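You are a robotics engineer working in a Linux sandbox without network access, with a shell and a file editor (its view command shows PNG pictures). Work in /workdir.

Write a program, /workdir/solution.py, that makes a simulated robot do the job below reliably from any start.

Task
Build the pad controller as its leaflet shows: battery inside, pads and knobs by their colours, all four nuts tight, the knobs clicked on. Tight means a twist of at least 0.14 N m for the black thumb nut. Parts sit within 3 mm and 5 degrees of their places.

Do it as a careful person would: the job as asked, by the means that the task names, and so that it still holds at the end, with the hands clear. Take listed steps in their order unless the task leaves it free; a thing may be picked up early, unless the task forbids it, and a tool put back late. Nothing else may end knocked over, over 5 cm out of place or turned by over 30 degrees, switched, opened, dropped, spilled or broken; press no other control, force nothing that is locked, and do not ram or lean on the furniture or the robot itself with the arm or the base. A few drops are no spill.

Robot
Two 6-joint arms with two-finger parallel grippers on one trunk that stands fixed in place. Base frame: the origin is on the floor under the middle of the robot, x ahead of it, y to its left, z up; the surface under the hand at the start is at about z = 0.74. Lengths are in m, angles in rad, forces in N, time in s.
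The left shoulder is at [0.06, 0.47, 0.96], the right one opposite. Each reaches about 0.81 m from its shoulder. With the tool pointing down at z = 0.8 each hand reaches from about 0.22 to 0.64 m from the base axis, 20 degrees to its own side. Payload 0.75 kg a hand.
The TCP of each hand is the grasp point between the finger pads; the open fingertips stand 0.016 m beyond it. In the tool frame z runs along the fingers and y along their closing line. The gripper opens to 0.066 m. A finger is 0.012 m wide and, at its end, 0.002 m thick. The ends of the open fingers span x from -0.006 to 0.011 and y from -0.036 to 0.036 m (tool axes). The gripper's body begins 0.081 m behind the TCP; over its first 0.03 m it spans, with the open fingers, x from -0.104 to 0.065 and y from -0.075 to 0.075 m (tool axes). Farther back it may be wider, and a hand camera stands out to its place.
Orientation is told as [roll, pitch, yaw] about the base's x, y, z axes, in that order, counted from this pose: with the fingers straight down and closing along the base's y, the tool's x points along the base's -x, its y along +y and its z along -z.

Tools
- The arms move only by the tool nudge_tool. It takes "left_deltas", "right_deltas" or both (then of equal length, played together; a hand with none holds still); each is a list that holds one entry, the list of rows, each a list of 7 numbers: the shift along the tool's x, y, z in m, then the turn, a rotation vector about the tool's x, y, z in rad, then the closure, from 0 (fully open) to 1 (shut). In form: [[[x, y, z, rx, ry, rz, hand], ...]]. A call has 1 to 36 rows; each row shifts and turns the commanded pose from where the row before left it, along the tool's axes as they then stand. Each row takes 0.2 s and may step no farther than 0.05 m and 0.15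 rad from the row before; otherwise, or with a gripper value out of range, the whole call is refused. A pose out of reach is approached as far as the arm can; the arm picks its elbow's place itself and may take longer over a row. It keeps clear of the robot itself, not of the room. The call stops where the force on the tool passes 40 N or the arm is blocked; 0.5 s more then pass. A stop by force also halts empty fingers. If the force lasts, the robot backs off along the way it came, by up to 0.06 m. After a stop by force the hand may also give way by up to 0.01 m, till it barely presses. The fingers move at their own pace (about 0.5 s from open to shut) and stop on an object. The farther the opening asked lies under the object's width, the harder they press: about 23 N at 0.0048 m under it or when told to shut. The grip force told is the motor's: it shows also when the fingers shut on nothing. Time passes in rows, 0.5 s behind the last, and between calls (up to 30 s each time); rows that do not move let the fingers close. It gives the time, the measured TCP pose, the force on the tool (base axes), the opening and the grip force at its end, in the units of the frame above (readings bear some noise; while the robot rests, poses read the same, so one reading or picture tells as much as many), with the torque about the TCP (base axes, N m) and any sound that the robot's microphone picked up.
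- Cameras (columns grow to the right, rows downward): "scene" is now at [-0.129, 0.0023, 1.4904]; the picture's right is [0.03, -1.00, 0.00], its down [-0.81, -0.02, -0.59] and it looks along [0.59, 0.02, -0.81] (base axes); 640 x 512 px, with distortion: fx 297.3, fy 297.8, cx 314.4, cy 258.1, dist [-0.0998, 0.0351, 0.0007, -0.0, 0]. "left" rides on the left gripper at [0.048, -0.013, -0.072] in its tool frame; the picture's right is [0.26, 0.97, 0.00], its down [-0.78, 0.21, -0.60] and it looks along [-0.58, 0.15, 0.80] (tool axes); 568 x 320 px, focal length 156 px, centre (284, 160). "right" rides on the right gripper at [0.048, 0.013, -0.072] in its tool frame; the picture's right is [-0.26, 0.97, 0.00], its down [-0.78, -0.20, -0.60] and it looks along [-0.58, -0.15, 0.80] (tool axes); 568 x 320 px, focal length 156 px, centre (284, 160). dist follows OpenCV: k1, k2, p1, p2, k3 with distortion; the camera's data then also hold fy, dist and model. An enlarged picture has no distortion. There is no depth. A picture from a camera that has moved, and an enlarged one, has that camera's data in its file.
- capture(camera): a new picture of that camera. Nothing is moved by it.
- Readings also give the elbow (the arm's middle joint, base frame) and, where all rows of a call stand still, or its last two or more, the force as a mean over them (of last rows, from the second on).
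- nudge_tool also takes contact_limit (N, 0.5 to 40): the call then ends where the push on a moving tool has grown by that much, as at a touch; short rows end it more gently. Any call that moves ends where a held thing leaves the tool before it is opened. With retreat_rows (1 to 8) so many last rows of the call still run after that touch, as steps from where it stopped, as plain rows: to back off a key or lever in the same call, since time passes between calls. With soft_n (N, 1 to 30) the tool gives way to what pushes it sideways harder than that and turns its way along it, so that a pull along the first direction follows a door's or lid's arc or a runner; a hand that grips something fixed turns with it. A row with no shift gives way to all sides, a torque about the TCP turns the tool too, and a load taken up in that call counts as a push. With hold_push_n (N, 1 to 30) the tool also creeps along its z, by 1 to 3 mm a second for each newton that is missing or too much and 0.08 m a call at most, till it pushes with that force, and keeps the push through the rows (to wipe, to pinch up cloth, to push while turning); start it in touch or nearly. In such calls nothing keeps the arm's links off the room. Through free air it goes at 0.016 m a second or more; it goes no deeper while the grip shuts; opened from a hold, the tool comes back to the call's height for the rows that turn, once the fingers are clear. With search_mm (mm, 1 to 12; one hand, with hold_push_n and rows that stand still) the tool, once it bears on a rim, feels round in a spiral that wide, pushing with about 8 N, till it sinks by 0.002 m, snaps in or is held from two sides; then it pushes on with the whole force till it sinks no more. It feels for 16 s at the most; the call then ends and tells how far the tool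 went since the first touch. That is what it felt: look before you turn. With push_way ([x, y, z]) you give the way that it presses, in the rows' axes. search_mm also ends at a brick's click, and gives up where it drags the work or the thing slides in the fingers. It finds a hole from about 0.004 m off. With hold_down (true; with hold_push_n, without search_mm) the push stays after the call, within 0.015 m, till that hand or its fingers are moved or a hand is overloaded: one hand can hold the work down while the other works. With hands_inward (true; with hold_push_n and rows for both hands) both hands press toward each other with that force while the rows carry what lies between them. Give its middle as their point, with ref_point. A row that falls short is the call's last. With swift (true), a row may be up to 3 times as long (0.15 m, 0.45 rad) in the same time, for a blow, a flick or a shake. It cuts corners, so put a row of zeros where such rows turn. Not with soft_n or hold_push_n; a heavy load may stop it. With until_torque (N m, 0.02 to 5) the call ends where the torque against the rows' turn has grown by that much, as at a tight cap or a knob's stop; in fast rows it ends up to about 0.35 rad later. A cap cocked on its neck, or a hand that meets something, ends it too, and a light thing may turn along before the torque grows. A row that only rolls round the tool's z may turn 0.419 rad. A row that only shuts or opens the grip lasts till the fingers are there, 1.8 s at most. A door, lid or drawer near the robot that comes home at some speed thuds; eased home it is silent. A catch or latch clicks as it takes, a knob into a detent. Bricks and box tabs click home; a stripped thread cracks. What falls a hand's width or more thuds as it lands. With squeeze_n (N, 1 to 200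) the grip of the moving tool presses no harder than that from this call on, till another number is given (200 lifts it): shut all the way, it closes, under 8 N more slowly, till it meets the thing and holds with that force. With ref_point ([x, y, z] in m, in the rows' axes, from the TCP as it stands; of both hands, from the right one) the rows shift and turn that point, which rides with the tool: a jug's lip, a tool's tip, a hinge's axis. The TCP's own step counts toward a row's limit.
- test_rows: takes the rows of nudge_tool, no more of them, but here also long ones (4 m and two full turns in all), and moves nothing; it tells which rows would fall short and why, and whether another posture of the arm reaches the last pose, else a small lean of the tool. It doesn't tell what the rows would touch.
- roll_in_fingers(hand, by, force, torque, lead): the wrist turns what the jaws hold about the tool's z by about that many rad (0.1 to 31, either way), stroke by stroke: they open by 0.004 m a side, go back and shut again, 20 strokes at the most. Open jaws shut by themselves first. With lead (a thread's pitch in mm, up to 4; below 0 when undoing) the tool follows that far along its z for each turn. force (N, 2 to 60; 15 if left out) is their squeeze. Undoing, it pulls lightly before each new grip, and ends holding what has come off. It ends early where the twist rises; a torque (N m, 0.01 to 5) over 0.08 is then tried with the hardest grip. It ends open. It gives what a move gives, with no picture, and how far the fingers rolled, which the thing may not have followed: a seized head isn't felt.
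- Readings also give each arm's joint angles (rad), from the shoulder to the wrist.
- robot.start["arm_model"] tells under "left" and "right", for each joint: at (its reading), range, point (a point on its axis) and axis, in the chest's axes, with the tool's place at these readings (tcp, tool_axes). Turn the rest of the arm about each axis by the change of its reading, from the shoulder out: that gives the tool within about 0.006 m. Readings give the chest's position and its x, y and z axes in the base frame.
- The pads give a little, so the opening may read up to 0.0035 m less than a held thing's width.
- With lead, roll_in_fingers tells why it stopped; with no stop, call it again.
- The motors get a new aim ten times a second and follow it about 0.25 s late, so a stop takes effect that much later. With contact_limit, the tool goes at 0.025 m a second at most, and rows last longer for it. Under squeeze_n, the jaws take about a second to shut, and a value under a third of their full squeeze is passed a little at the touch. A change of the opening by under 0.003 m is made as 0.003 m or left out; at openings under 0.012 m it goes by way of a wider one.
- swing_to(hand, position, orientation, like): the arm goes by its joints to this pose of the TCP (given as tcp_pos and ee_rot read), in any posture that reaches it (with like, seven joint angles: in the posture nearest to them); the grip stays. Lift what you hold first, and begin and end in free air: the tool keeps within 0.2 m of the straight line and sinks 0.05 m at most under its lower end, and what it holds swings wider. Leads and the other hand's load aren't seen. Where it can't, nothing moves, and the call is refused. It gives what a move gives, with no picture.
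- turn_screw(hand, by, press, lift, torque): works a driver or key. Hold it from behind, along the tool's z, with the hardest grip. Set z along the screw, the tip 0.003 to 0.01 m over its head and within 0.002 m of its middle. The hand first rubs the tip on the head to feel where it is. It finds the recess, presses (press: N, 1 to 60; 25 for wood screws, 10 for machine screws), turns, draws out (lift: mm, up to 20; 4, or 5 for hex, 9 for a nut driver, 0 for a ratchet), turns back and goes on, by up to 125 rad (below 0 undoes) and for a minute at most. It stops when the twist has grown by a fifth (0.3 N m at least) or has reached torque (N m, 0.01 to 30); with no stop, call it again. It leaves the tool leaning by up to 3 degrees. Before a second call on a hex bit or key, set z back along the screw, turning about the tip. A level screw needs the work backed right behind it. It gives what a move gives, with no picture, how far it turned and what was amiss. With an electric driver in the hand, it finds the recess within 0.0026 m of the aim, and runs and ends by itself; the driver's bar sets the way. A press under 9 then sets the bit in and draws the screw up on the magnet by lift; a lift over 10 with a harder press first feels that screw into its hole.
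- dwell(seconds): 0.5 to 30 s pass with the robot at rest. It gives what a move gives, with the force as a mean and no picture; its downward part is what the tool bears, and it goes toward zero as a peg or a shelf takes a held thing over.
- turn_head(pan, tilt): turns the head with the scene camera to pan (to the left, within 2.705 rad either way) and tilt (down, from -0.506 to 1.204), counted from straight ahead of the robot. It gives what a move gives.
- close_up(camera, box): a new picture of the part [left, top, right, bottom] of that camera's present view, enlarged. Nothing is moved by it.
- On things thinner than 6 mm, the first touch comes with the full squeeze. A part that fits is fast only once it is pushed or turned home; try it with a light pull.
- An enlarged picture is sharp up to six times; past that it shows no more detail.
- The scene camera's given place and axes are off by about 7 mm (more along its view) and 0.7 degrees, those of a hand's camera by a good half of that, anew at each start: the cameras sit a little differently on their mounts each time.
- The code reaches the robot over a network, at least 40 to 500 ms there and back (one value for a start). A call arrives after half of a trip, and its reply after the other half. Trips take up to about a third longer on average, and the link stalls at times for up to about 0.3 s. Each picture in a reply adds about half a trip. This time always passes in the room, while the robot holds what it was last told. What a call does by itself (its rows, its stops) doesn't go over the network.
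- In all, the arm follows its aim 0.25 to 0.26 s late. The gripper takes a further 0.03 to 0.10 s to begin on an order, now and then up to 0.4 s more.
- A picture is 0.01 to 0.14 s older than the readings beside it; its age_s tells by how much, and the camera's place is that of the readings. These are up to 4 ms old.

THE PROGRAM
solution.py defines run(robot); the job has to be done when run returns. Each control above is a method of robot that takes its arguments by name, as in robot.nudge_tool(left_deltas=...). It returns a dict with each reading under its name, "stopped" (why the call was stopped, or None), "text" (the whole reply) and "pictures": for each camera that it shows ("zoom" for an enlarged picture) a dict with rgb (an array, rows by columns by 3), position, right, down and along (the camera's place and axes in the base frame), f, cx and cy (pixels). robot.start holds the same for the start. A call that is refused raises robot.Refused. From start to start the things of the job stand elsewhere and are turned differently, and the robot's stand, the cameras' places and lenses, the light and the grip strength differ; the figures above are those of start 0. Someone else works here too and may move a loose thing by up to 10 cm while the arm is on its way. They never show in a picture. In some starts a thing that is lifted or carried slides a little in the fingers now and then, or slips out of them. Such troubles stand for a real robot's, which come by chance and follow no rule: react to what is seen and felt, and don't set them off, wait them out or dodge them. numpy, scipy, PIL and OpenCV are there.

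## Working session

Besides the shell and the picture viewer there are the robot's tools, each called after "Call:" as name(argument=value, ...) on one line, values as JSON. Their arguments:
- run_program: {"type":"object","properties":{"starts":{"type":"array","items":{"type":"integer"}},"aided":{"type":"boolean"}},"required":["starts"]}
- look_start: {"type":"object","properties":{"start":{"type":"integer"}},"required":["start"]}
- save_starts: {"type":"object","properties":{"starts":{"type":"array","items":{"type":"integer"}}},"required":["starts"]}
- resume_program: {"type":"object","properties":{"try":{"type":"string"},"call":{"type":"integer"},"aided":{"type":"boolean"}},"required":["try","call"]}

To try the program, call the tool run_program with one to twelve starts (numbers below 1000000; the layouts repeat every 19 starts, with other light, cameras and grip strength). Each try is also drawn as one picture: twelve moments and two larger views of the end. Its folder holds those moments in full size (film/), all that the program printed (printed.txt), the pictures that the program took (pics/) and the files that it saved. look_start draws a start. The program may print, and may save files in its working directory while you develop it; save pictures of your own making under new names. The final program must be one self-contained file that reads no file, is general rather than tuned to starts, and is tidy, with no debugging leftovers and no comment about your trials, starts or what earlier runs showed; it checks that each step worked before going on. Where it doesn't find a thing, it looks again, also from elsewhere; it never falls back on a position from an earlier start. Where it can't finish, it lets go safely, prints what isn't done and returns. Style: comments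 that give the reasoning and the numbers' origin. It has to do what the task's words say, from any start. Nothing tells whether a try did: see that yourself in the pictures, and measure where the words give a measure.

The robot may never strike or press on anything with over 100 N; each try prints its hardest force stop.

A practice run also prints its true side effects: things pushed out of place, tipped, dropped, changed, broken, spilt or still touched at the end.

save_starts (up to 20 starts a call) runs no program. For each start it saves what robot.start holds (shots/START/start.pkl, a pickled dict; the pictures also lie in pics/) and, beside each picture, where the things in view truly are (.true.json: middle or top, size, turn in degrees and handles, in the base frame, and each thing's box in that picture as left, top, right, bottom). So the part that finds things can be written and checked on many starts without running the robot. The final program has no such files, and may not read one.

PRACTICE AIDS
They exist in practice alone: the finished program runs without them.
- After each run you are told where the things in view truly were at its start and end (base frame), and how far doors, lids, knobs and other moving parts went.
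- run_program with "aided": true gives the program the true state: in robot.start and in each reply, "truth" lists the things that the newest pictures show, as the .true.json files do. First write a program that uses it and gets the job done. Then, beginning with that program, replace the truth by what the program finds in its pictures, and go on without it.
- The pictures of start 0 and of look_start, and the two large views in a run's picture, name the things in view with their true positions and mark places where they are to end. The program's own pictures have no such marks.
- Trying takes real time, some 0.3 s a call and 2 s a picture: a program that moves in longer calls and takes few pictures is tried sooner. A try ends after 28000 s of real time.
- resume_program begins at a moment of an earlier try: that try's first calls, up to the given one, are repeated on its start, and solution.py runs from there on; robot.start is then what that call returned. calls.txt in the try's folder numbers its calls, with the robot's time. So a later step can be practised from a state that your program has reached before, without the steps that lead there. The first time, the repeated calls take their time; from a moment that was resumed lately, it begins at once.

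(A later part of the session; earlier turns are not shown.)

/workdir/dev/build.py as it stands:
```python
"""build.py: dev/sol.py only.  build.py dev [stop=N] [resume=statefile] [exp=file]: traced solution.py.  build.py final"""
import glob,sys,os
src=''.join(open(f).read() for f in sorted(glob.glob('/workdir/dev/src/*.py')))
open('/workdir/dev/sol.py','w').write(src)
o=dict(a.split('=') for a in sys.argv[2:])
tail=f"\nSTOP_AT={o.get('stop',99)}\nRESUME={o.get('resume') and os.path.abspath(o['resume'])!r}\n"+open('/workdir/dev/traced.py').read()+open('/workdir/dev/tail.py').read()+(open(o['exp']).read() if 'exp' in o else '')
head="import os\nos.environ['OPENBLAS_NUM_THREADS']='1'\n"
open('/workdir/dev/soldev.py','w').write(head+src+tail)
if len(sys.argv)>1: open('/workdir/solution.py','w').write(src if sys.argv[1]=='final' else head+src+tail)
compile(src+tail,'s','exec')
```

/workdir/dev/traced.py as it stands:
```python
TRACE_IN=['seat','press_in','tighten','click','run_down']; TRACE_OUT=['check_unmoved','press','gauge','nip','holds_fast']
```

Call:
run_program(starts=[100,101,102,103,104,105,106,107,108,109,110,111])

```text
start 100: the program ran to its end; ended at 1689 s after 1576 calls; force stops 0; side effects: none; picture: runs/032_start100/film.png
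truly, at the start (base frame, m): pad controller case middle [0.565, 0.09, 0.765], turned 97.0 degrees; block battery middle [0.303, 0.082, 0.748], turned -126.0 degrees; green circuit board middle [0.343, 0.38, 0.761], turned -106.0 degrees; red drum pad middle [0.372, 0.18, 0.747], turned 108.0 degrees; yellow drum pad middle [0.306, 0.156, 0.747], turned 147.0 degrees; green drum pad middle [0.387, 0.279, 0.747], turned 129.0 degrees; blue drum pad middle [0.446, 0.215, 0.747], turned 43.0 degrees; blue drum pad middle [0.324, 0.222, 0.747], turned -169.0 degrees; red drum pad middle [0.425, 0.372, 0.747], turned -114.0 degrees; yellow drum pad middle [0.328, 0.275, 0.748], turned -146.0 degrees; green drum pad middle [0.444, 0.088, 0.747], turned 38.0 degrees; white face plate middle [0.558, -0.164, 0.759], turned -91.0 degrees; black thumb nut middle [0.42, -0.04, 0.747], turned 160.0 degrees; black thumb nut middle [0.399, 0.024, 0.747], turned -111.0 degrees; black thumb nut middle [0.416, -0.174, 0.747], turned 51.0 degrees; black thumb nut middle [0.339, -0.232, 0.747], turned 106.0 degrees
truly, at the end (base frame, m): pad controller case middle [0.35, -0.037, 0.765], turned 94.0 degrees; block battery middle [0.35, -0.036, 0.755], turned 94.0 degrees; green circuit board middle [0.35, -0.036, 0.779], turned 94.0 degrees; red drum pad middle [0.352, -0.09, 0.777], turned -176.0 degrees; yellow drum pad middle [0.349, -0.055, 0.777], turned 4.0 degrees; green drum pad middle [0.347, -0.019, 0.777], turned -176.0 degrees; blue drum pad middle [0.395, -0.087, 0.777], turned 94.0 degrees; blue drum pad middle [0.345, 0.017, 0.777], turned -87.0 degrees; red drum pad middle [0.393, -0.052, 0.777], turned -87.0 degrees; yellow drum pad middle [0.391, -0.016,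 0.777], turned 4.0 degrees; green drum pad middle [0.389, 0.02, 0.777], turned 4.0 degrees; white face plate middle [0.35, -0.037, 0.778], turned 94.0 degrees; black thumb nut middle [0.413, -0.119, 0.786], turned 164.0 degrees; black thumb nut middle [0.298, -0.127, 0.786], turned 118.0 degrees; black thumb nut middle [0.402, 0.053, 0.786], turned 11.0 degrees; black thumb nut middle [0.286, 0.045, 0.786], turned 110.0 degrees
Trouble: the right arm stopped in row 7 (right hand): the held thing left the tool.
The pad controller is built.

start 101: the program ran to its end; ended at 1731 s after 1374 calls; force stops 0; side effects: none; picture: runs/032_start101/film.png
truly, at the start (base frame, m): pad controller case middle [0.563, 0.018, 0.765], turned 91.0 degrees; block battery middle [0.443, -0.017, 0.748], turned 52.0 degrees; green circuit board middle [0.475, 0.272, 0.768], turned 162.0 degrees; red drum pad middle [0.305, 0.075, 0.747], turned -95.0 degrees; yellow drum pad middle [0.349, 0.026, 0.747], turned 92.0 degrees; green drum pad middle [0.3, 0.339, 0.747], turned -78.0 degrees; blue drum pad middle [0.389, 0.229, 0.747], turned -80.0 degrees; blue drum pad middle [0.285, 0.18, 0.747], turned -114.0 degrees; red drum pad middle [0.309, 0.258, 0.747], turned -77.0 degrees; green drum pad middle [0.452, 0.143, 0.747], turned -11.0 degrees; white face plate middle [0.562, -0.281, 0.759], turned -92.0 degrees; black thumb nut middle [0.4, -0.09, 0.747], turned -58.0 degrees; black thumb nut middle [0.552, -0.125, 0.747], turned -28.0 degrees; black thumb nut middle [0.459, -0.336, 0.747], turned -5.0 degrees; black thumb nut middle [0.375, -0.3, 0.747], turned -12.0 degrees; small orange knob middle [0.401, -0.223, 0.748], turned 115.0 degrees
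truly, at the end (base frame, m): pad controller case middle [0.35, -0.025, 0.765], turned 91.0 degrees; block battery middle [0.35, -0.024, 0.755], turned 90.0 degrees; green circuit board middle [0.35, -0.024, 0.779], turned 91.0 degrees; red drum pad middle [0.348, -0.078, 0.777], turned -89.0 degrees; yellow drum pad middle [0.348, -0.042, 0.777], turned 90.0 degrees; green drum pad middle [0.391, 0.031, 0.777], turned 0.0 degrees; blue drum pad middle [0.348, 0.03, 0.777], turned -90.0 degrees; blue drum pad middle [0.392, -0.077, 0.777], turned 90.0 degrees; red drum pad middle [0.392, -0.041, 0.777], turned 1.0 degrees; yellow drum pad middle [0.391, -0.006, 0.777], turned -180.0 degrees; green drum pad middle [0.348, -0.005, 0.777], turned 0.0 degrees; white face plate middle [0.349, -0.024, 0.778], turned 91.0 degrees; black thumb nut middle [0.291, 0.061, 0.786], turned -38.0 degrees; black thumb nut middle [0.407, 0.062, 0.786], turned 22.0 degrees; black thumb nut middle [0.293, -0.111, 0.786], turned 9.0 degrees; black thumb nut middle [0.409, -0.11, 0.786], turned -42.0 degrees
The pad controller is built.

start 102: the program ran to its end; ended at 1903 s after 1660 calls; force stops 0; side effects: none; picture: runs/032_start102/film.png
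truly, at the start (base frame, m): pad controller case middle [0.563, -0.101, 0.765], turned 90.0 degrees; block battery middle [0.4, -0.072, 0.748], turned -173.0 degrees; green circuit board middle [0.525, 0.221, 0.765], turned -13.0 degrees; red drum pad middle [0.441, 0.073, 0.747], turned -177.0 degrees; yellow drum pad middle [0.388, 0.016, 0.747], turned -80.0 degrees; green drum pad middle [0.373, 0.09, 0.747], turned 38.0 degrees; blue drum pad middle [0.368, 0.162, 0.747], turned -69.0 degrees; blue drum pad middle [0.315, -0.021, 0.747], turned 6.0 degrees; red drum pad middle [0.306, 0.217, 0.747], turned 14.0 degrees; green drum pad middle [0.454, 0.024, 0.747], turned 72.0 degrees; white face plate middle [0.595, -0.358, 0.759], turned -86.0 degrees; black thumb nut middle [0.411, -0.158, 0.747], turned -3.0 degrees; black thumb nut middle [0.382, -0.23, 0.747], turned 48.0 degrees; black thumb nut middle [0.393, -0.31, 0.747], turned -57.0 degrees; black thumb nut middle [0.485, -0.409, 0.747], turned 62.0 degrees; small orange knob middle [0.323, -0.077, 0.748], turned 37.0 degrees
truly, at the end (base frame, m): pad controller case middle [0.356, -0.038, 0.765], turned 89.0 degrees; block battery middle [0.357, -0.039, 0.755], turned 90.0 degrees; green circuit board middle [0.356, -0.038, 0.779], turned 89.0 degrees; red drum pad middle [0.353, -0.092, 0.777], turned -91.0 degrees; yellow drum pad middle [0.354, -0.056, 0.777], turned -91.0 degrees; green drum pad middle [0.355, -0.019, 0.777], turned 89.0 degrees; blue drum pad middle [0.355, 0.016, 0.777], turned -1.0 degrees; blue drum pad middle [0.397, -0.092, 0.777], turned -1.0 degrees; red drum pad middle [0.398, -0.056, 0.777], turned 88.0 degrees; yellow drum pad middle [0.398, -0.021, 0.777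], turned -91.0 degrees; green drum pad middle [0.399, 0.015, 0.777], turned 179.0 degrees; white face plate middle [0.356, -0.037, 0.778], turned 89.0 degrees; black thumb nut middle [0.415, 0.047, 0.786], turned -68.0 degrees; black thumb nut middle [0.299, 0.049, 0.786], turned 49.0 degrees; black thumb nut middle [0.297, -0.123, 0.786], turned -58.0 degrees; black thumb nut middle [0.413, -0.125, 0.786], turned 78.0 degrees
Trouble: the yellow pad is not where it was.
Trouble: the battery doesn't go right in.
Trouble: the battery doesn't go right in.
Trouble: the battery doesn't go right in.
Trouble: the battery doesn't go right in.
The pad controller is built.

start 103: the program ran to its end; ended at 1649 s after 1470 calls; force stops 0; side effects: none; picture: runs/032_start103/film.png
truly, at the start (base frame, m): pad controller case middle [0.615, -0.068, 0.765], turned -75.0 degrees; block battery middle [0.465, -0.092, 0.748], turned 89.0 degrees; green circuit board middle [0.517, 0.274, 0.761], turned 176.0 degrees; red drum pad middle [0.485, 0.132, 0.747], turned 12.0 degrees; yellow drum pad middle [0.384, 0.0, 0.747], turned -91.0 degrees; green drum pad middle [0.372, 0.173, 0.747], turned -108.0 degrees; blue drum pad middle [0.421, 0.051, 0.747], turned -43.0 degrees; blue drum pad middle [0.332, 0.024, 0.747], turned 152.0 degrees; red drum pad middle [0.436, 0.13, 0.747], turned -66.0 degrees; yellow drum pad middle [0.542, 0.227, 0.748], turned -138.0 degrees; green drum pad middle [0.486, 0.008, 0.747], turned 178.0 degrees; white face plate middle [0.624, -0.311, 0.759], turned -79.0 degrees; black thumb nut middle [0.458, -0.15, 0.747], turned 99.0 degrees; black thumb nut middle [0.408, -0.143, 0.747], turned 99.0 degrees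; black thumb nut middle [0.458, -0.201, 0.747], turned -1.0 degrees; black thumb nut middle [0.485, -0.37, 0.747], turned 67.0 degrees
truly, at the end (base frame, m): pad controller case middle [0.388, -0.011, 0.765], turned 91.0 degrees; green circuit board middle [0.389, -0.011, 0.779], turned 90.0 degrees; red drum pad middle [0.431, -0.029, 0.777], turned 1.0 degrees; yellow drum pad middle [0.387, -0.029, 0.777], turned -89.0 degrees; green drum pad middle [0.43, 0.043, 0.777], turned -89.0 degrees; blue drum pad middle [0.431, -0.065, 0.777], turned 89.0 degrees; blue drum pad middle [0.386, 0.043, 0.777], turned -180.0 degrees; red drum pad middle [0.387, -0.065, 0.777], turned -179.0 degrees; yellow drum pad middle [0.43, 0.007, 0.777], turned -180.0 degrees; green drum pad middle [0.387, 0.007, 0.777], turned -90.0 degrees; white face plate middle [0.388, -0.011, 0.778], turned 90.0 degrees; black thumb nut middle [0.329, 0.074, 0.786], turned 42.0 degrees; black thumb nut middle [0.445, 0.075, 0.786], turned 9.0 degrees; black thumb nut middle [0.447, -0.097, 0.786], turned -31.0 degrees; black thumb nut middle [0.331, -0.098, 0.786], turned 69.0 degrees; small orange knob middle [0.343, 0.046, 0.788], turned -93.0 degrees
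The pad controller is built.

start 104: the program ran to its end; ended at 1631 s after 1508 calls; force stops 0; side effects: none; picture: runs/032_start104/film.png
truly, at the start (base frame, m): pad controller case middle [0.597, 0.053, 0.765], turned 77.0 degrees; block battery middle [0.396, 0.095, 0.748], turned 79.0 degrees; green circuit board middle [0.511, 0.376, 0.768], turned 84.0 degrees; red drum pad middle [0.381, 0.167, 0.747], turned -96.0 degrees; yellow drum pad middle [0.332, 0.115, 0.747], turned -110.0 degrees; green drum pad middle [0.333, 0.372, 0.747], turned 89.0 degrees; blue drum pad middle [0.438, 0.297, 0.747], turned -68.0 degrees; blue drum pad middle [0.418, 0.231, 0.747], turned -69.0 degrees; red drum pad middle [0.355, 0.259, 0.747], turned -108.0 degrees; green drum pad middle [0.508, 0.234, 0.747], turned -113.0 degrees; white face plate middle [0.621, -0.221, 0.759], turned -72.0 degrees; black thumb nut middle [0.463, -0.02, 0.747], turned 145.0 degrees; black thumb nut middle [0.441, 0.037, 0.747], turned 64.0 degrees; black thumb nut middle [0.39, -0.044, 0.747], turned 108.0 degrees; black thumb nut middle [0.467, -0.188, 0.747], turned -4.0 degrees; small orange knob middle [0.441, 0.126, 0.748], turned -47.0 degrees
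truly, at the end (base frame, m): pad controller case middle [0.395, -0.023, 0.765], turned 89.0 degrees; block battery middle [0.394, -0.022, 0.755], turned 89.0 degrees; green circuit board middle [0.395, -0.023, 0.779], turned 89.0 degrees; red drum pad middle [0.392, -0.078, 0.777], turned 89.0 degrees; yellow drum pad middle [0.393, -0.041, 0.777], turned -91.0 degrees; green drum pad middle [0.438, 0.03, 0.777], turned 177.0 degrees; blue drum pad middle [0.394, 0.031, 0.777], turned -91.0 degrees; blue drum pad middle [0.436, -0.078, 0.777], turned 0.0 degrees; red drum pad middle [0.437, -0.042, 0.777], turned 89.0 degrees; yellow drum pad middle [0.437, -0.006, 0.777], turned -91.0 degrees; green drum pad middle [0.393, -0.005, 0.777], turned -91.0 degrees; white face plate middle [0.395, -0.023, 0.778], turned 89.0 degrees; black thumb nut middle [0.451, -0.11, 0.786], turned 80.0 degrees; black thumb nut middle [0.335, -0.108, 0.786], turned -30.0 degrees; black thumb nut middle [0.454, 0.062, 0.786], turned -178.0 degrees; black thumb nut middle [0.338, 0.064, 0.786], turned 69.0 degrees
The pad controller is built.

start 105: the program ran to its end; ended at 2134 s after 1463 calls; force stops 0; side effects: none; picture: runs/032_start105/film.png
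truly, at the start (base frame, m): pad controller case middle [0.54, -0.005, 0.765], turned -90.0 degrees; block battery middle [0.403, 0.014, 0.748], turned 25.0 degrees; green circuit board middle [0.457, 0.228, 0.768], turned -179.0 degrees; red drum pad middle [0.345, 0.187, 0.747], turned -63.0 degrees; yellow drum pad middle [0.355, 0.123, 0.747], turned 61.0 degrees; green drum pad middle [0.29, 0.323, 0.747], turned 44.0 degrees; blue drum pad middle [0.289, 0.129, 0.747], turned -88.0 degrees; red drum pad middle [0.298, 0.266, 0.747], turned 140.0 degrees; yellow drum pad middle [0.363, 0.348, 0.747], turned -48.0 degrees; white face plate middle [0.564, -0.244, 0.759], turned -99.0 degrees; black thumb nut middle [0.364, -0.095, 0.747], turned 5.0 degrees; black thumb nut middle [0.367, -0.053, 0.747], turned 91.0 degrees; black thumb nut middle [0.359, -0.163, 0.747], turned 132.0 degrees; black thumb nut middle [0.392, -0.208, 0.747], turned -51.0 degrees; small orange knob middle [0.335, 0.023, 0.748], turned 71.0 degrees; small black knob middle [0.322, -0.272, 0.748], turned 100.0 degrees
truly, at the end (base frame, m): pad controller case middle [0.347, -0.023, 0.765], turned -89.0 degrees; block battery middle [0.346, -0.023, 0.755], turned -88.0 degrees; green circuit board middle [0.346, -0.022, 0.779], turned -88.0 degrees; red drum pad middle [0.304, -0.006, 0.777], turned 2.0 degrees; yellow drum pad middle [0.305, -0.042, 0.777], turned 91.0 degrees; green drum pad middle [0.349, -0.041, 0.777], turned 91.0 degrees; blue drum pad middle [0.303, 0.03, 0.777], turned -89.0 degrees; blue drum pad middle [0.35, -0.077, 0.777], turned 2.0 degrees; red drum pad middle [0.347, 0.031, 0.777], turned -89.0 degrees; yellow drum pad middle [0.348, -0.004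, 0.777], turned 92.0 degrees; green drum pad middle [0.305, -0.078, 0.777], turned -178.0 degrees; white face plate middle [0.346, -0.022, 0.778], turned -89.0 degrees; black thumb nut middle [0.291, -0.11, 0.786], turned -39.0 degrees; black thumb nut middle [0.287, 0.062, 0.786], turned 76.0 degrees; black thumb nut middle [0.403, 0.065, 0.786], turned 72.0 degrees; black thumb nut middle [0.407, -0.107, 0.786], turned -75.0 degrees
The pad controller is built.

start 106: the program ran to its end; ended at 1817 s after 1508 calls; force stops 0; side effects: none; picture: runs/032_start106/film.png
truly, at the start (base frame, m): pad controller case middle [0.572, -0.047, 0.765], turned 2.0 degrees; block battery middle [0.419, 0.005, 0.748], turned 72.0 degrees; green circuit board middle [0.514, 0.222, 0.762], turned -77.0 degrees; red drum pad middle [0.477, 0.076, 0.747], turned -90.0 degrees; yellow drum pad middle [0.354, 0.033, 0.747], turned -37.0 degrees; green drum pad middle [0.351, 0.295, 0.747], turned -148.0 degrees; blue drum pad middle [0.538, 0.102, 0.747], turned 23.0 degrees; blue drum pad middle [0.302, 0.248, 0.747], turned -91.0 degrees; red drum pad middle [0.337, 0.165, 0.747], turned -92.0 degrees; yellow drum pad middle [0.39, 0.238, 0.747], turned 120.0 degrees; green drum pad middle [0.345, 0.093, 0.747], turned -110.0 degrees; white face plate middle [0.546, -0.246, 0.759], turned -93.0 degrees; black thumb nut middle [0.384, -0.082, 0.747], turned 2.0 degrees; black thumb nut middle [0.425, -0.108, 0.747], turned 4.0 degrees; black thumb nut middle [0.384, -0.182, 0.747], turned 103.0 degrees; black thumb nut middle [0.33, -0.257, 0.747], turned -135.0 degrees
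truly, at the end (base frame, m): pad controller case middle [0.346, 0.025, 0.765], turned 89.0 degrees; block battery middle [0.347, 0.025, 0.755], turned 90.0 degrees; green circuit board middle [0.346, 0.025, 0.779], turned 89.0 degrees; red drum pad middle [0.344, -0.029, 0.777], turned -91.0 degrees; yellow drum pad middle [0.344, 0.007, 0.777], turned -91.0 degrees; green drum pad middle [0.389, 0.078, 0.777], turned 180.0 degrees; blue drum pad middle [0.388, -0.03, 0.777], turned -1.0 degrees; blue drum pad middle [0.345, 0.079, 0.777], turned -91.0 degrees; red drum pad middle [0.389, 0.006, 0.777], turned 179.0 degrees; yellow drum pad middle [0.389, 0.042, 0.777], turned 89.0 degrees; green drum pad middle [0.345, 0.042, 0.777], turned -91.0 degrees; white face plate middle [0.346, 0.025, 0.778], turned 89.0 degrees; black thumb nut middle [0.289, 0.112, 0.786], turned -130.0 degrees; black thumb nut middle [0.405, 0.111, 0.786], turned -83.0 degrees; black thumb nut middle [0.403, -0.061, 0.786], turned 75.0 degrees; black thumb nut middle [0.287, -0.06, 0.786], turned -119.0 degrees
Trouble: the right arm stopped in row 36 (right hand): the held thing left the tool.
The pad controller is built.

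start 107: the program ran to its end; ended at 1779 s after 1460 calls; force stops 1, the hardest at 40 N; side effects: none; picture: runs/032_start107/film.png
truly, at the start (base frame, m): pad controller case middle [0.552, -0.002, 0.765], turned -90.0 degrees; block battery middle [0.357, 0.074, 0.748], turned -161.0 degrees; green circuit board middle [0.374, 0.375, 0.762], turned 87.0 degrees; red drum pad middle [0.462, 0.187, 0.747], turned 165.0 degrees; yellow drum pad middle [0.334, 0.242, 0.747], turned 81.0 degrees; blue drum pad middle [0.444, 0.235, 0.747], turned -84.0 degrees; blue drum pad middle [0.371, 0.187, 0.747], turned -163.0 degrees; red drum pad middle [0.315, 0.178, 0.747], turned 82.0 degrees; green drum pad middle [0.433, 0.05, 0.747], turned 21.0 degrees; white face plate middle [0.575, -0.258, 0.759], turned -95.0 degrees; black thumb nut middle [0.345, -0.123, 0.747], turned -49.0 degrees; black thumb nut middle [0.357, -0.019, 0.747], turned 73.0 degrees; black thumb nut middle [0.443, -0.161, 0.747], turned -22.0 degrees; black thumb nut middle [0.397, -0.239, 0.747], turned -83.0 degrees; small orange knob middle [0.431, -0.03, 0.748], turned -65.0 degrees; small black knob middle [0.361, -0.335, 0.748], turned -145.0 degrees
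truly, at the end (base frame, m): pad controller case middle [0.375, -0.002, 0.765], turned -177.0 degrees; block battery middle [0.374, -0.001, 0.755], turned -177.0 degrees; green circuit board middle [0.375, -0.003, 0.779], turned -177.0 degrees; red drum pad middle [0.392, 0.04, 0.777], turned -177.0 degrees; yellow drum pad middle [0.393, -0.004, 0.777], turned 2.0 degrees; green drum pad middle [0.32, 0.036, 0.777], turned 93.0 degrees; blue drum pad middle [0.428, 0.041, 0.777], turned -87.0 degrees; blue drum pad middle [0.321, -0.008, 0.777], turned -177.0 degrees; red drum pad middle [0.429, -0.003, 0.777], turned 3.0 degrees; yellow drum pad middle [0.355, 0.038, 0.777], turned 3.0 degrees; green drum pad middle [0.358, -0.006, 0.777], turned 3.0 degrees; white face plate middle [0.376, -0.002, 0.778], turned -177.0 degrees; black thumb nut middle [0.458, 0.06, 0.786], turned 60.0 degrees; black thumb nut middle [0.286, 0.052, 0.786], turned 91.0 degrees; black thumb nut middle [0.292, -0.064, 0.786], turned -15.0 degrees; black thumb nut middle [0.464, -0.056, 0.786], turned -110.0 degrees
The pad controller is built.

start 108: the program ran to its end; ended at 1743 s after 1454 calls; force stops 0; side effects: none; picture: runs/032_start108/film.png
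truly, at the start (base frame, m): pad controller case middle [0.583, 0.031, 0.765], turned 90.0 degrees; block battery middle [0.397, 0.059, 0.748], turned -142.0 degrees; green circuit board middle [0.637, 0.282, 0.769], turned -142.0 degrees; red drum pad middle [0.386, 0.158, 0.747], turned -104.0 degrees; yellow drum pad middle [0.335, -0.01, 0.747], turned -72.0 degrees; green drum pad middle [0.335, 0.327, 0.747], turned -107.0 degrees; blue drum pad middle [0.396, 0.209, 0.747], turned 159.0 degrees; blue drum pad middle [0.336, 0.154, 0.747], turned -5.0 degrees; red drum pad middle [0.333, 0.226, 0.747], turned -23.0 degrees; yellow drum pad middle [0.449, 0.289, 0.747], turned -109.0 degrees; green drum pad middle [0.402, -0.004, 0.747], turned -151.0 degrees; white face plate middle [0.601, -0.278, 0.759], turned -95.0 degrees; black thumb nut middle [0.472, -0.028, 0.747], turned 166.0 degrees; black thumb nut middle [0.392, -0.125, 0.747], turned -151.0 degrees; black thumb nut middle [0.297, -0.096, 0.747], turned -167.0 degrees; black thumb nut middle [0.482, -0.252, 0.747], turned -28.0 degrees
truly, at the end (base frame, m): pad controller case middle [0.349, 0.001, 0.765], turned 91.0 degrees; block battery middle [0.35, 0.002, 0.755], turned 91.0 degrees; green circuit board middle [0.35, 0.001, 0.779], turned 91.0 degrees; red drum pad middle [0.349, -0.053, 0.777], turned -89.0 degrees; yellow drum pad middle [0.348, -0.017, 0.777], turned -89.0 degrees; green drum pad middle [0.391, 0.056, 0.777], turned 1.0 degrees; blue drum pad middle [0.347, 0.055, 0.777], turned -180.0 degrees; blue drum pad middle [0.393, -0.052, 0.777], turned 91.0 degrees; red drum pad middle [0.392, -0.016, 0.777], turned -90.0 degrees; yellow drum pad middle [0.392,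 0.02, 0.777], turned -179.0 degrees; green drum pad middle [0.348, 0.02, 0.777], turned -179.0 degrees; white face plate middle [0.349, 0.001, 0.778], turned 91.0 degrees; black thumb nut middle [0.29, 0.086, 0.786], turned 127.0 degrees; black thumb nut middle [0.406, 0.087, 0.786], turned 139.0 degrees; black thumb nut middle [0.292, -0.086, 0.786], turned 152.0 degrees; black thumb nut middle [0.408, -0.085, 0.786], turned -24.0 degrees
Trouble: the fingers closed to 0 mm on the plate.
The pad controller is built.

start 109: the program ran to its end; ended at 1951 s after 1458 calls; force stops 1, the hardest at 40 N; side effects: none; picture: runs/032_start109/film.png
truly, at the start (base frame, m): pad controller case middle [0.572, 0.012, 0.765], turned -90.0 degrees; block battery middle [0.432, -0.003, 0.748], turned 102.0 degrees; green circuit board middle [0.568, 0.338, 0.761], turned 20.0 degrees; red drum pad middle [0.423, 0.163, 0.747], turned 10.0 degrees; yellow drum pad middle [0.319, 0.153, 0.747], turned -126.0 degrees; green drum pad middle [0.281, 0.341, 0.747], turned 79.0 degrees; blue drum pad middle [0.448, 0.117, 0.747], turned 100.0 degrees; blue drum pad middle [0.285, 0.239, 0.747], turned 85.0 degrees; red drum pad middle [0.356, 0.226, 0.747], turned -116.0 degrees; yellow drum pad middle [0.372, 0.314, 0.747], turned -92.0 degrees; green drum pad middle [0.455, 0.057, 0.747], turned 166.0 degrees; white face plate middle [0.577, -0.26, 0.759], turned -86.0 degrees; black thumb nut middle [0.459, -0.072, 0.747], turned -30.0 degrees; black thumb nut middle [0.414, -0.091, 0.747], turned 39.0 degrees; black thumb nut middle [0.38, -0.194, 0.747], turned 154.0 degrees; black thumb nut middle [0.423, -0.339, 0.747], turned 29.0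 degrees
truly, at the end (base frame, m): pad controller case middle [0.366, 0.002, 0.765], turned 178.0 degrees; block battery middle [0.367, 0.002, 0.755], turned 178.0 degrees; green circuit board middle [0.366, 0.002, 0.779], turned 178.0 degrees; red drum pad middle [0.421, -0.002, 0.777], turned -2.0 degrees; yellow drum pad middle [0.385, 0.0, 0.777], turned 178.0 degrees; green drum pad middle [0.314, 0.046, 0.777], turned -92.0 degrees; blue drum pad middle [0.313, 0.002, 0.777], turned 88.0 degrees; blue drum pad middle [0.422, 0.042, 0.777], turned -2.0 degrees; red drum pad middle [0.386, 0.043, 0.777], turned -92.0 degrees; yellow drum pad middle [0.35, 0.045, 0.777], turned 178.0 degrees; green drum pad middle [0.348, 0.001, 0.777], turned 178.0 degrees; white face plate middle [0.367, 0.002, 0.778], turned 178.0 degrees; black thumb nut middle [0.454, 0.057, 0.786], turned -65.0 degrees; black thumb nut middle [0.282, 0.063, 0.786], turned 36.0 degrees; black thumb nut middle [0.279, -0.053, 0.786], turned 156.0 degrees; black thumb nut middle [0.45, -0.059, 0.786], turned 28.0 degrees
The pad controller is built.

start 110: the program ran to its end; ended at 2094 s after 1598 calls; force stops 0; side effects: none; picture: runs/032_start110/film.png
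truly, at the start (base frame, m): pad controller case middle [0.494, 0.006, 0.765], turned 2.0 degrees; block battery middle [0.347, -0.094, 0.748], turned -98.0 degrees; green circuit board middle [0.517, 0.316, 0.751], turned 64.0 degrees; red drum pad middle [0.445, 0.156, 0.747], turned -168.0 degrees; yellow drum pad middle [0.321, -0.021, 0.747], turned -113.0 degrees; green drum pad middle [0.333, 0.266, 0.747], turned 44.0 degrees; blue drum pad middle [0.373, 0.203, 0.747], turned 177.0 degrees; blue drum pad middle [0.323, 0.112, 0.747], turned -66.0 degrees; red drum pad middle [0.32, 0.198, 0.747], turned -112.0 degrees; yellow drum pad middle [0.388, 0.251, 0.747], turned -90.0 degrees; green drum pad middle [0.32, 0.05, 0.747], turned -134.0 degrees; white face plate middle [0.575, -0.285, 0.759], turned -77.0 degrees; black thumb nut middle [0.505, -0.138, 0.747], turned -96.0 degrees; black thumb nut middle [0.442, -0.104, 0.747], turned -48.0 degrees; black thumb nut middle [0.418, -0.163, 0.747], turned 65.0 degrees; black thumb nut middle [0.317, -0.273, 0.747], turned -96.0 degrees
truly, at the end (base frame, m): pad controller case middle [0.383, -0.398, 0.765], turned -179.0 degrees; block battery middle [0.384, -0.397, 0.755], turned -179.0 degrees; green circuit board middle [0.384, -0.398, 0.779], turned -179.0 degrees; red drum pad middle [0.438, -0.4, 0.777], turned -179.0 degrees; yellow drum pad middle [0.401, -0.4, 0.777], turned -179.0 degrees; green drum pad middle [0.329, -0.356, 0.777], turned -180.0 degrees; blue drum pad middle [0.437, -0.355, 0.777], turned 91.0 degrees; blue drum pad middle [0.33, -0.4, 0.777], turned 91.0 degrees; red drum pad middle [0.401, -0.355, 0.777], turned 0.0 degrees; yellow drum pad middle [0.366, -0.356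, 0.777], turned 0.0 degrees; green drum pad middle [0.365, -0.4, 0.777], turned 0.0 degrees; white face plate middle [0.383, -0.398, 0.778], turned -179.0 degrees; black thumb nut middle [0.296, -0.34, 0.786], turned -126.0 degrees; black thumb nut middle [0.297, -0.456, 0.786], turned -82.0 degrees; black thumb nut middle [0.468, -0.339, 0.786], turned 32.0 degrees; black thumb nut middle [0.469, -0.455, 0.786], turned -155.0 degrees
The pad controller is built.

start 111: the program ran to its end; ended at 3246 s after 2757 calls; force stops 9, the hardest at 51 N; side effects: none; picture: runs/032_start111/film.png
truly, at the start (base frame, m): pad controller case middle [0.585, 0.036, 0.765], turned -79.0 degrees; block battery middle [0.375, 0.16, 0.748], turned 118.0 degrees; green circuit board middle [0.556, 0.323, 0.768], turned 139.0 degrees; red drum pad middle [0.46, 0.159, 0.747], turned 157.0 degrees; yellow drum pad middle [0.29, 0.082, 0.747], turned 174.0 degrees; green drum pad middle [0.284, 0.345, 0.747], turned 115.0 degrees; blue drum pad middle [0.388, 0.243, 0.747], turned 141.0 degrees; blue drum pad middle [0.368, 0.093, 0.747], turned -147.0 degrees; red drum pad middle [0.283, 0.203, 0.747], turned -88.0 degrees; yellow drum pad middle [0.318, 0.271, 0.747], turned 121.0 degrees; green drum pad middle [0.458, 0.053, 0.747], turned -156.0 degrees; white face plate middle [0.599, -0.262, 0.759], turned -91.0 degrees; black thumb nut middle [0.419, -0.029, 0.747], turned -4.0 degrees; black thumb nut middle [0.486, -0.207, 0.747], turned -17.0 degrees; black thumb nut middle [0.381, -0.1, 0.747], turned 108.0 degrees; black thumb nut middle [0.409, -0.201, 0.747], turned -63.0 degrees
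truly, at the end (base frame, m): pad controller case middle [0.35, -0.086, 0.765], turned -101.0 degrees; block battery middle [0.349, -0.087, 0.755], turned -101.0 degrees; green circuit board middle [0.349, -0.086, 0.779], turned -101.0 degrees; red drum pad middle [0.362, -0.033, 0.777], turned -102.0 degrees; yellow drum pad middle [0.355, -0.068, 0.777], turned -12.0 degrees; green drum pad middle [0.298, -0.13, 0.777], turned 79.0 degrees; blue drum pad middle [0.319, -0.025, 0.777], turned 168.0 degrees; blue drum pad middle [0.341, -0.139, 0.777], turned -101.0 degrees; red drum pad middle [0.312, -0.06, 0.777], turned 79.0 degrees; yellow drum pad middle [0.305, -0.095, 0.777], turned -11.0 degrees; green drum pad middle [0.348, -0.103, 0.777], turned -101.0 degrees; white face plate middle [0.35, -0.086, 0.778], turned -102.0 degrees; black thumb nut middle [0.424, -0.013, 0.786], turned -180.0 degrees; black thumb nut middle [0.39, -0.182, 0.786], turned 154.0 degrees; black thumb nut middle [0.31, 0.01, 0.786], turned 144.0 degrees; black thumb nut middle [0.276, -0.159, 0.786], turned 137.0 degrees
Trouble: the nut doesn't go in.
Trouble: the nut is not where it was.
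Trouble: the nut has come off.
Trouble: the right arm stopped in row 21 (right hand): the force on the tool passed its limit at 42 N (the readings are from after the stop).
Trouble: the right arm stopped in row 4 (right hand): the force on the tool passed its limit at 51 N (the readings are from after the stop).
Trouble: the right arm stopped in row 3 (right hand): the force on the tool passed its limit at 49 N (the readings are from after the stop).
Trouble: the right arm stopped in row 15 (right hand): the held thing left the tool.
Trouble: the right arm stopped in row 11 (right hand): the held thing left the tool.
Trouble: the fingers closed to 0 mm on the case.
Trouble: the orange knob doesn't go in.
Trouble: the right arm stopped in row 3 (right hand): the force on the tool passed its limit at 48 N (the readings are from after the stop).
Trouble: the right arm stopped in row 3 (right hand): the force on the tool passed its limit at 45 N (the readings are from after the stop).
Trouble: the right arm stopped in row 3 (right hand): the force on the tool passed its limit at 45 N (the readings are from after the stop).
Trouble: the right arm stopped in row 3 (right hand): the force on the tool passed its limit at 44 N (the readings are from after the stop).
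Trouble: the right arm stopped in row 1 (right hand): the force on the tool passed its limit at 46 N (the readings are from after the stop).
Trouble: the right arm stopped in row 2 (right hand): the force on the tool passed its limit at 44 N (the readings are from after the stop).
Trouble: the purple knob is not where it was.
Trouble: the black knob is not where it was.
Trouble: no black knob is to be seen.
Trouble: no black knob is to be seen.
Not done: black knob, orange knob
```

```bash
cd /workdir; ls runs/032_start111 | head; ls runs/032_start111/pics | wc -l; sed -n 1,3p runs/032_start111/calls.txt | cut -c1-200; grep -n -i "stop" runs/032_start111/calls.txt | cut -c1-160 | head -20
```

```text
calls.txt
film
film.png
pics
printed.txt
solution.py
1220
1 1.2 s turn_head
2 1.4 s capture
3 4.1 s nudge_tool
```

View /workdir/runs/032_start111/film.png

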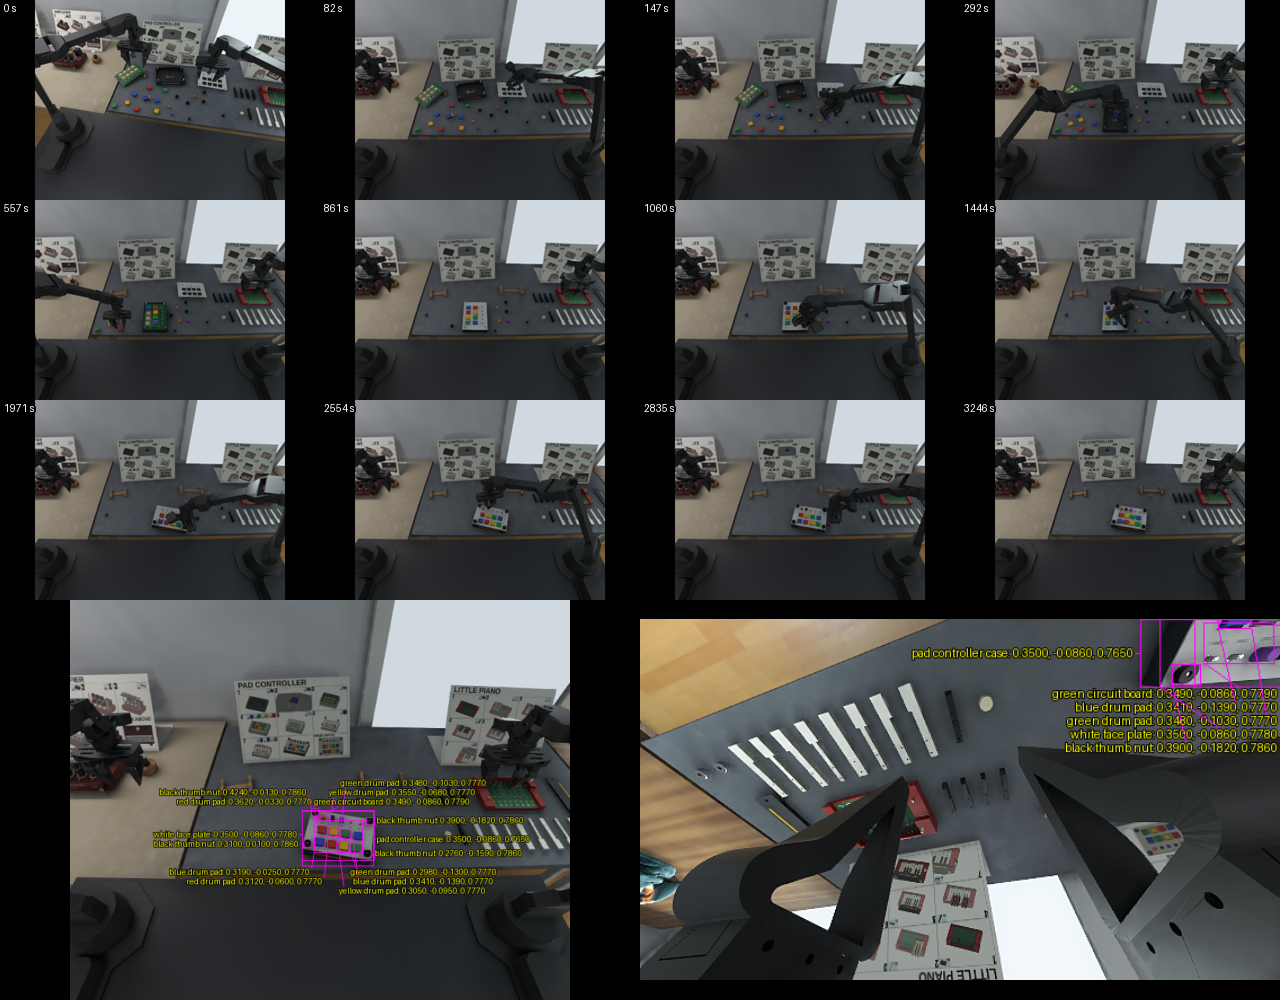

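```bash
cd /workdir && cp solution.py dev/final_032.py && python dev/build.py dev && cat dev/tail.py | head -90
```

```text
# ======================= development only: tracing and resuming =======================
import pickle, time, os, sys, traceback, io
cv2.setNumThreads(1)
np.set_printoptions(precision=1, suppress=True, linewidth=220)
class _Dev: n=0; pic=0; depth=0; truth=None; t=0
_D=_Dev()
def _log(*a):
    print(f'{_D.n:4d} {_D.t:6.0f}','  '*_D.depth+' '.join(str(x) for x in a),file=_D.txt,flush=True)
def _p(T): return f'({T[0,3]*1e3:.1f} {T[1,3]*1e3:.1f} {T[2,3]*1e3-740:.1f} y{yaw_of(T if T[2,2]>0 else T[:3,:3]@DOWNWARD)/DEG:.1f} t{min(tilt_of(T),np.pi-tilt_of(T))/DEG:.1f})'
def _s(x):
    if isinstance(x,np.ndarray): return _p(x) if x.shape==(4,4) else f'arr{x.shape}'
    if isinstance(x,Part): return f'{_kn(x.kind)}{_p(x.at)}'
    if isinstance(x,Arm): return x.side
    if isinstance(x,Slot): return f'slot {x.kind} {x.at[:2,3]*1e3}'
    if isinstance(x,Fit): return f'fit{_p(x.at)} s{x.support:.2f}'
    if isinstance(x,Move): return f'move {x.arm.side} c{x.cost:.1f} lean{x.grip.lean/DEG:.0f} at{apply(x.grip.tool,TIP)*1e3} gy{yaw_of(x.grip.tool[:3,:3]@DOWNWARD)/DEG:.0f} ->{_p(x.goal)}'
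    if isinstance(x,(float,np.floating)): return f'{x*1e3:.2f}'
    if isinstance(x,tuple): return ' '.join(map(_s,x))
    if isinstance(x,(Kind,bool,np.bool_,str,int)) or x is None: return str(x)
    return '.'
class _Rec:
    def __init__(s,robot): s._r=robot; s.start=robot.start; s.Refused=robot.Refused; s._f=open('log.pkl','wb')
    def __getattr__(s,name):
        f=getattr(s._r,name)
        def g(**kw):
            t=time.time(); _D.n+=1
            r=f(**kw); _D.t=r.get('time',_D.t)
            q={k:v for k,v in r.items() if k!='pictures'}
            q['pictures']={c:{k:v for k,v in p.items() if k!='rgb'} for c,p in r.get('pictures',{}).items()}
            if q['pictures']: _D.pic+=1; _D.truth=r.get('truth'); _D.cam=kw.get('camera')
            pickle.dump((_D.n,name,kw,q,time.time()-t),s._f); s._f.flush()
            odd={k:v for k,v in q.items() if k not in _D.keys and k!='truth' and 'allow a turn' not in k and 'mean' not in k and not k.startswith('stop')}
            if r.get('stopped') or (odd and not q['pictures']): _log('!!',name,r.get('stopped'),odd)
            return r
        return g
def _trace(cls,name,extra=None,enter=False):
    if not hasattr(cls,name): return
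    f=getattr(cls,name)
    def g(self,*a,**k):
        args=' '.join(_s(x) for x in a)
        if enter: _log('>',name,args); _D.depth+=1
        n=_D.n; c=time.process_time()
        try: r=f(self,*a,**k)
        except Trouble as t:
            if not hasattr(t,'told'): t.told=1; _log('TROUBLE',name,t)
            raise
        finally: _D.depth-=enter
        c=time.process_time()-c
        if not enter or extra: _log(name,'' if enter else args,'=',_s(r),extra(self,*a) if extra else '',f'[{_D.n-n} calls]' if _D.n-n>1 else '',f'[{c:.1f} cpu]' if c>1 else '')
        return r
    setattr(cls,name,g)
def _true(part):
    if not _D.truth: return ''
    c=[t for t in _D.truth if t['name'].endswith(part.kind.name) and norm(t['centre']-part.middle)<0.05]
    if not c: return ''
    t=min(c,key=lambda t:norm(t['centre']-part.middle)); return f"true-est {(t['centre']-part.middle)*1e3} y{t['yaw']} t{t['tilt']}"
def _held(s,a,*r):
    h=s.held; return f'held tip-in-part {apply(inverse(h),TIP)*1e3} up-in-tool {np.arcsin(h[:2,2])/DEG} gap {a.gap*1e3:.1f} {_true(s.load)}' if s.load else ''
_fit=fit
def fit(view,shape,guess,covariance,covers=(),*a,**k):
    r=_fit(view,shape,guess,covariance,covers,*a,**k)
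    fr=sys._getframe(1); who=fr.f_code.co_qualname
    if 'try_small' not in who and 'identify' not in who:
        o=Outline(view,shape,r.at,covers,700)
        pickle.dump((view.pic,who,r.support,o.pixels.astype('f4'),view.at,guess,covariance,r.at),_D.fits); _D.fits.flush()
        _log(f'  fit#{view.pic} {who.split(".")[-1]} s{r.support:.2f} L{r.length*1e3:.0f} d{twist_between(guess,r.at)/np.r_[[MM]*3,[DEG]*3]}')
    return r
_vi=View.__init__
def _vinit(s,*a): _vi(s,*a); s.pic=_D.pic
View.__init__=_vinit
for _n in 'calibrate pick set_down mount put_aside hunt let_go look_round'.split()+TRACE_IN: _trace(Job,_n,enter=True)
for _n in TRACE_OUT: _trace(Job,_n)
_trace(Job,'sight',lambda s,a,p,*r:_p(p.at)+' '+_true(p)); _trace(Job,'sight_load',_held)
_lo=Job.lower; Job.lower=lambda s,*a:_lo(*a) if _lo.__code__.co_varnames[0]!='self' else _lo(s,*a)
_trace(Job,'lower',lambda s,a,*r:f'F{a.force} tool{_p(a.tool)}'); _trace(Job,'is_seated',lambda s,a,p,*r:_p(p.at)+' '+_true(p))
_trace(Arm,'push',lambda s,*a:f'F{s.force} tool{_p(s.tool)}'); _trace(Arm,'roll',lambda s,*a:f'Tz {s.torque[2]:.2f} gap {s.gap*1e3:.1f} tool{_p(s.tool)}'); _trace(Arm,'settle'); _trace(Arm,'fingers_to',lambda s,*a:f'gap {s.gap*1e3:.1f} tool{_p(s.tool)}')
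_trace(Arm,'learn_fingers'); _trace(Arm,'learn_joints')
for _n in ('next_move','working_place','by_way_of'): _trace(Planner,_n)
_trace(Bench,'survey',lambda s,*a:'; '.join(_s(p) for p in s.parts),enter=True)
def _kn(k): return str(k) if k.proper is k else f'{k}/{k.size[2]*1e3:.0f}'
_KINDS={_kn(k):k for k in [CASE,BOARD,PLATE,BATTERY,NUT,*PADS.values(),*KNOBS.values(),*TOPPLED]}
_trace(Bench,'identify')
class _P(pickle.Pickler):
    def persistent_id(s,o):
        if isinstance(o,_Rec): return 'robot'
        if isinstance(o,Kind): return 'k:'+_kn(o)
        if isinstance(o,Shape): return 's:'+next((n for n,k in _KINDS.items() if k.shape is o),'case')
        if isinstance(o,type) and globals().get(o.__name__) is o: return 'c:'+o.__name__
```

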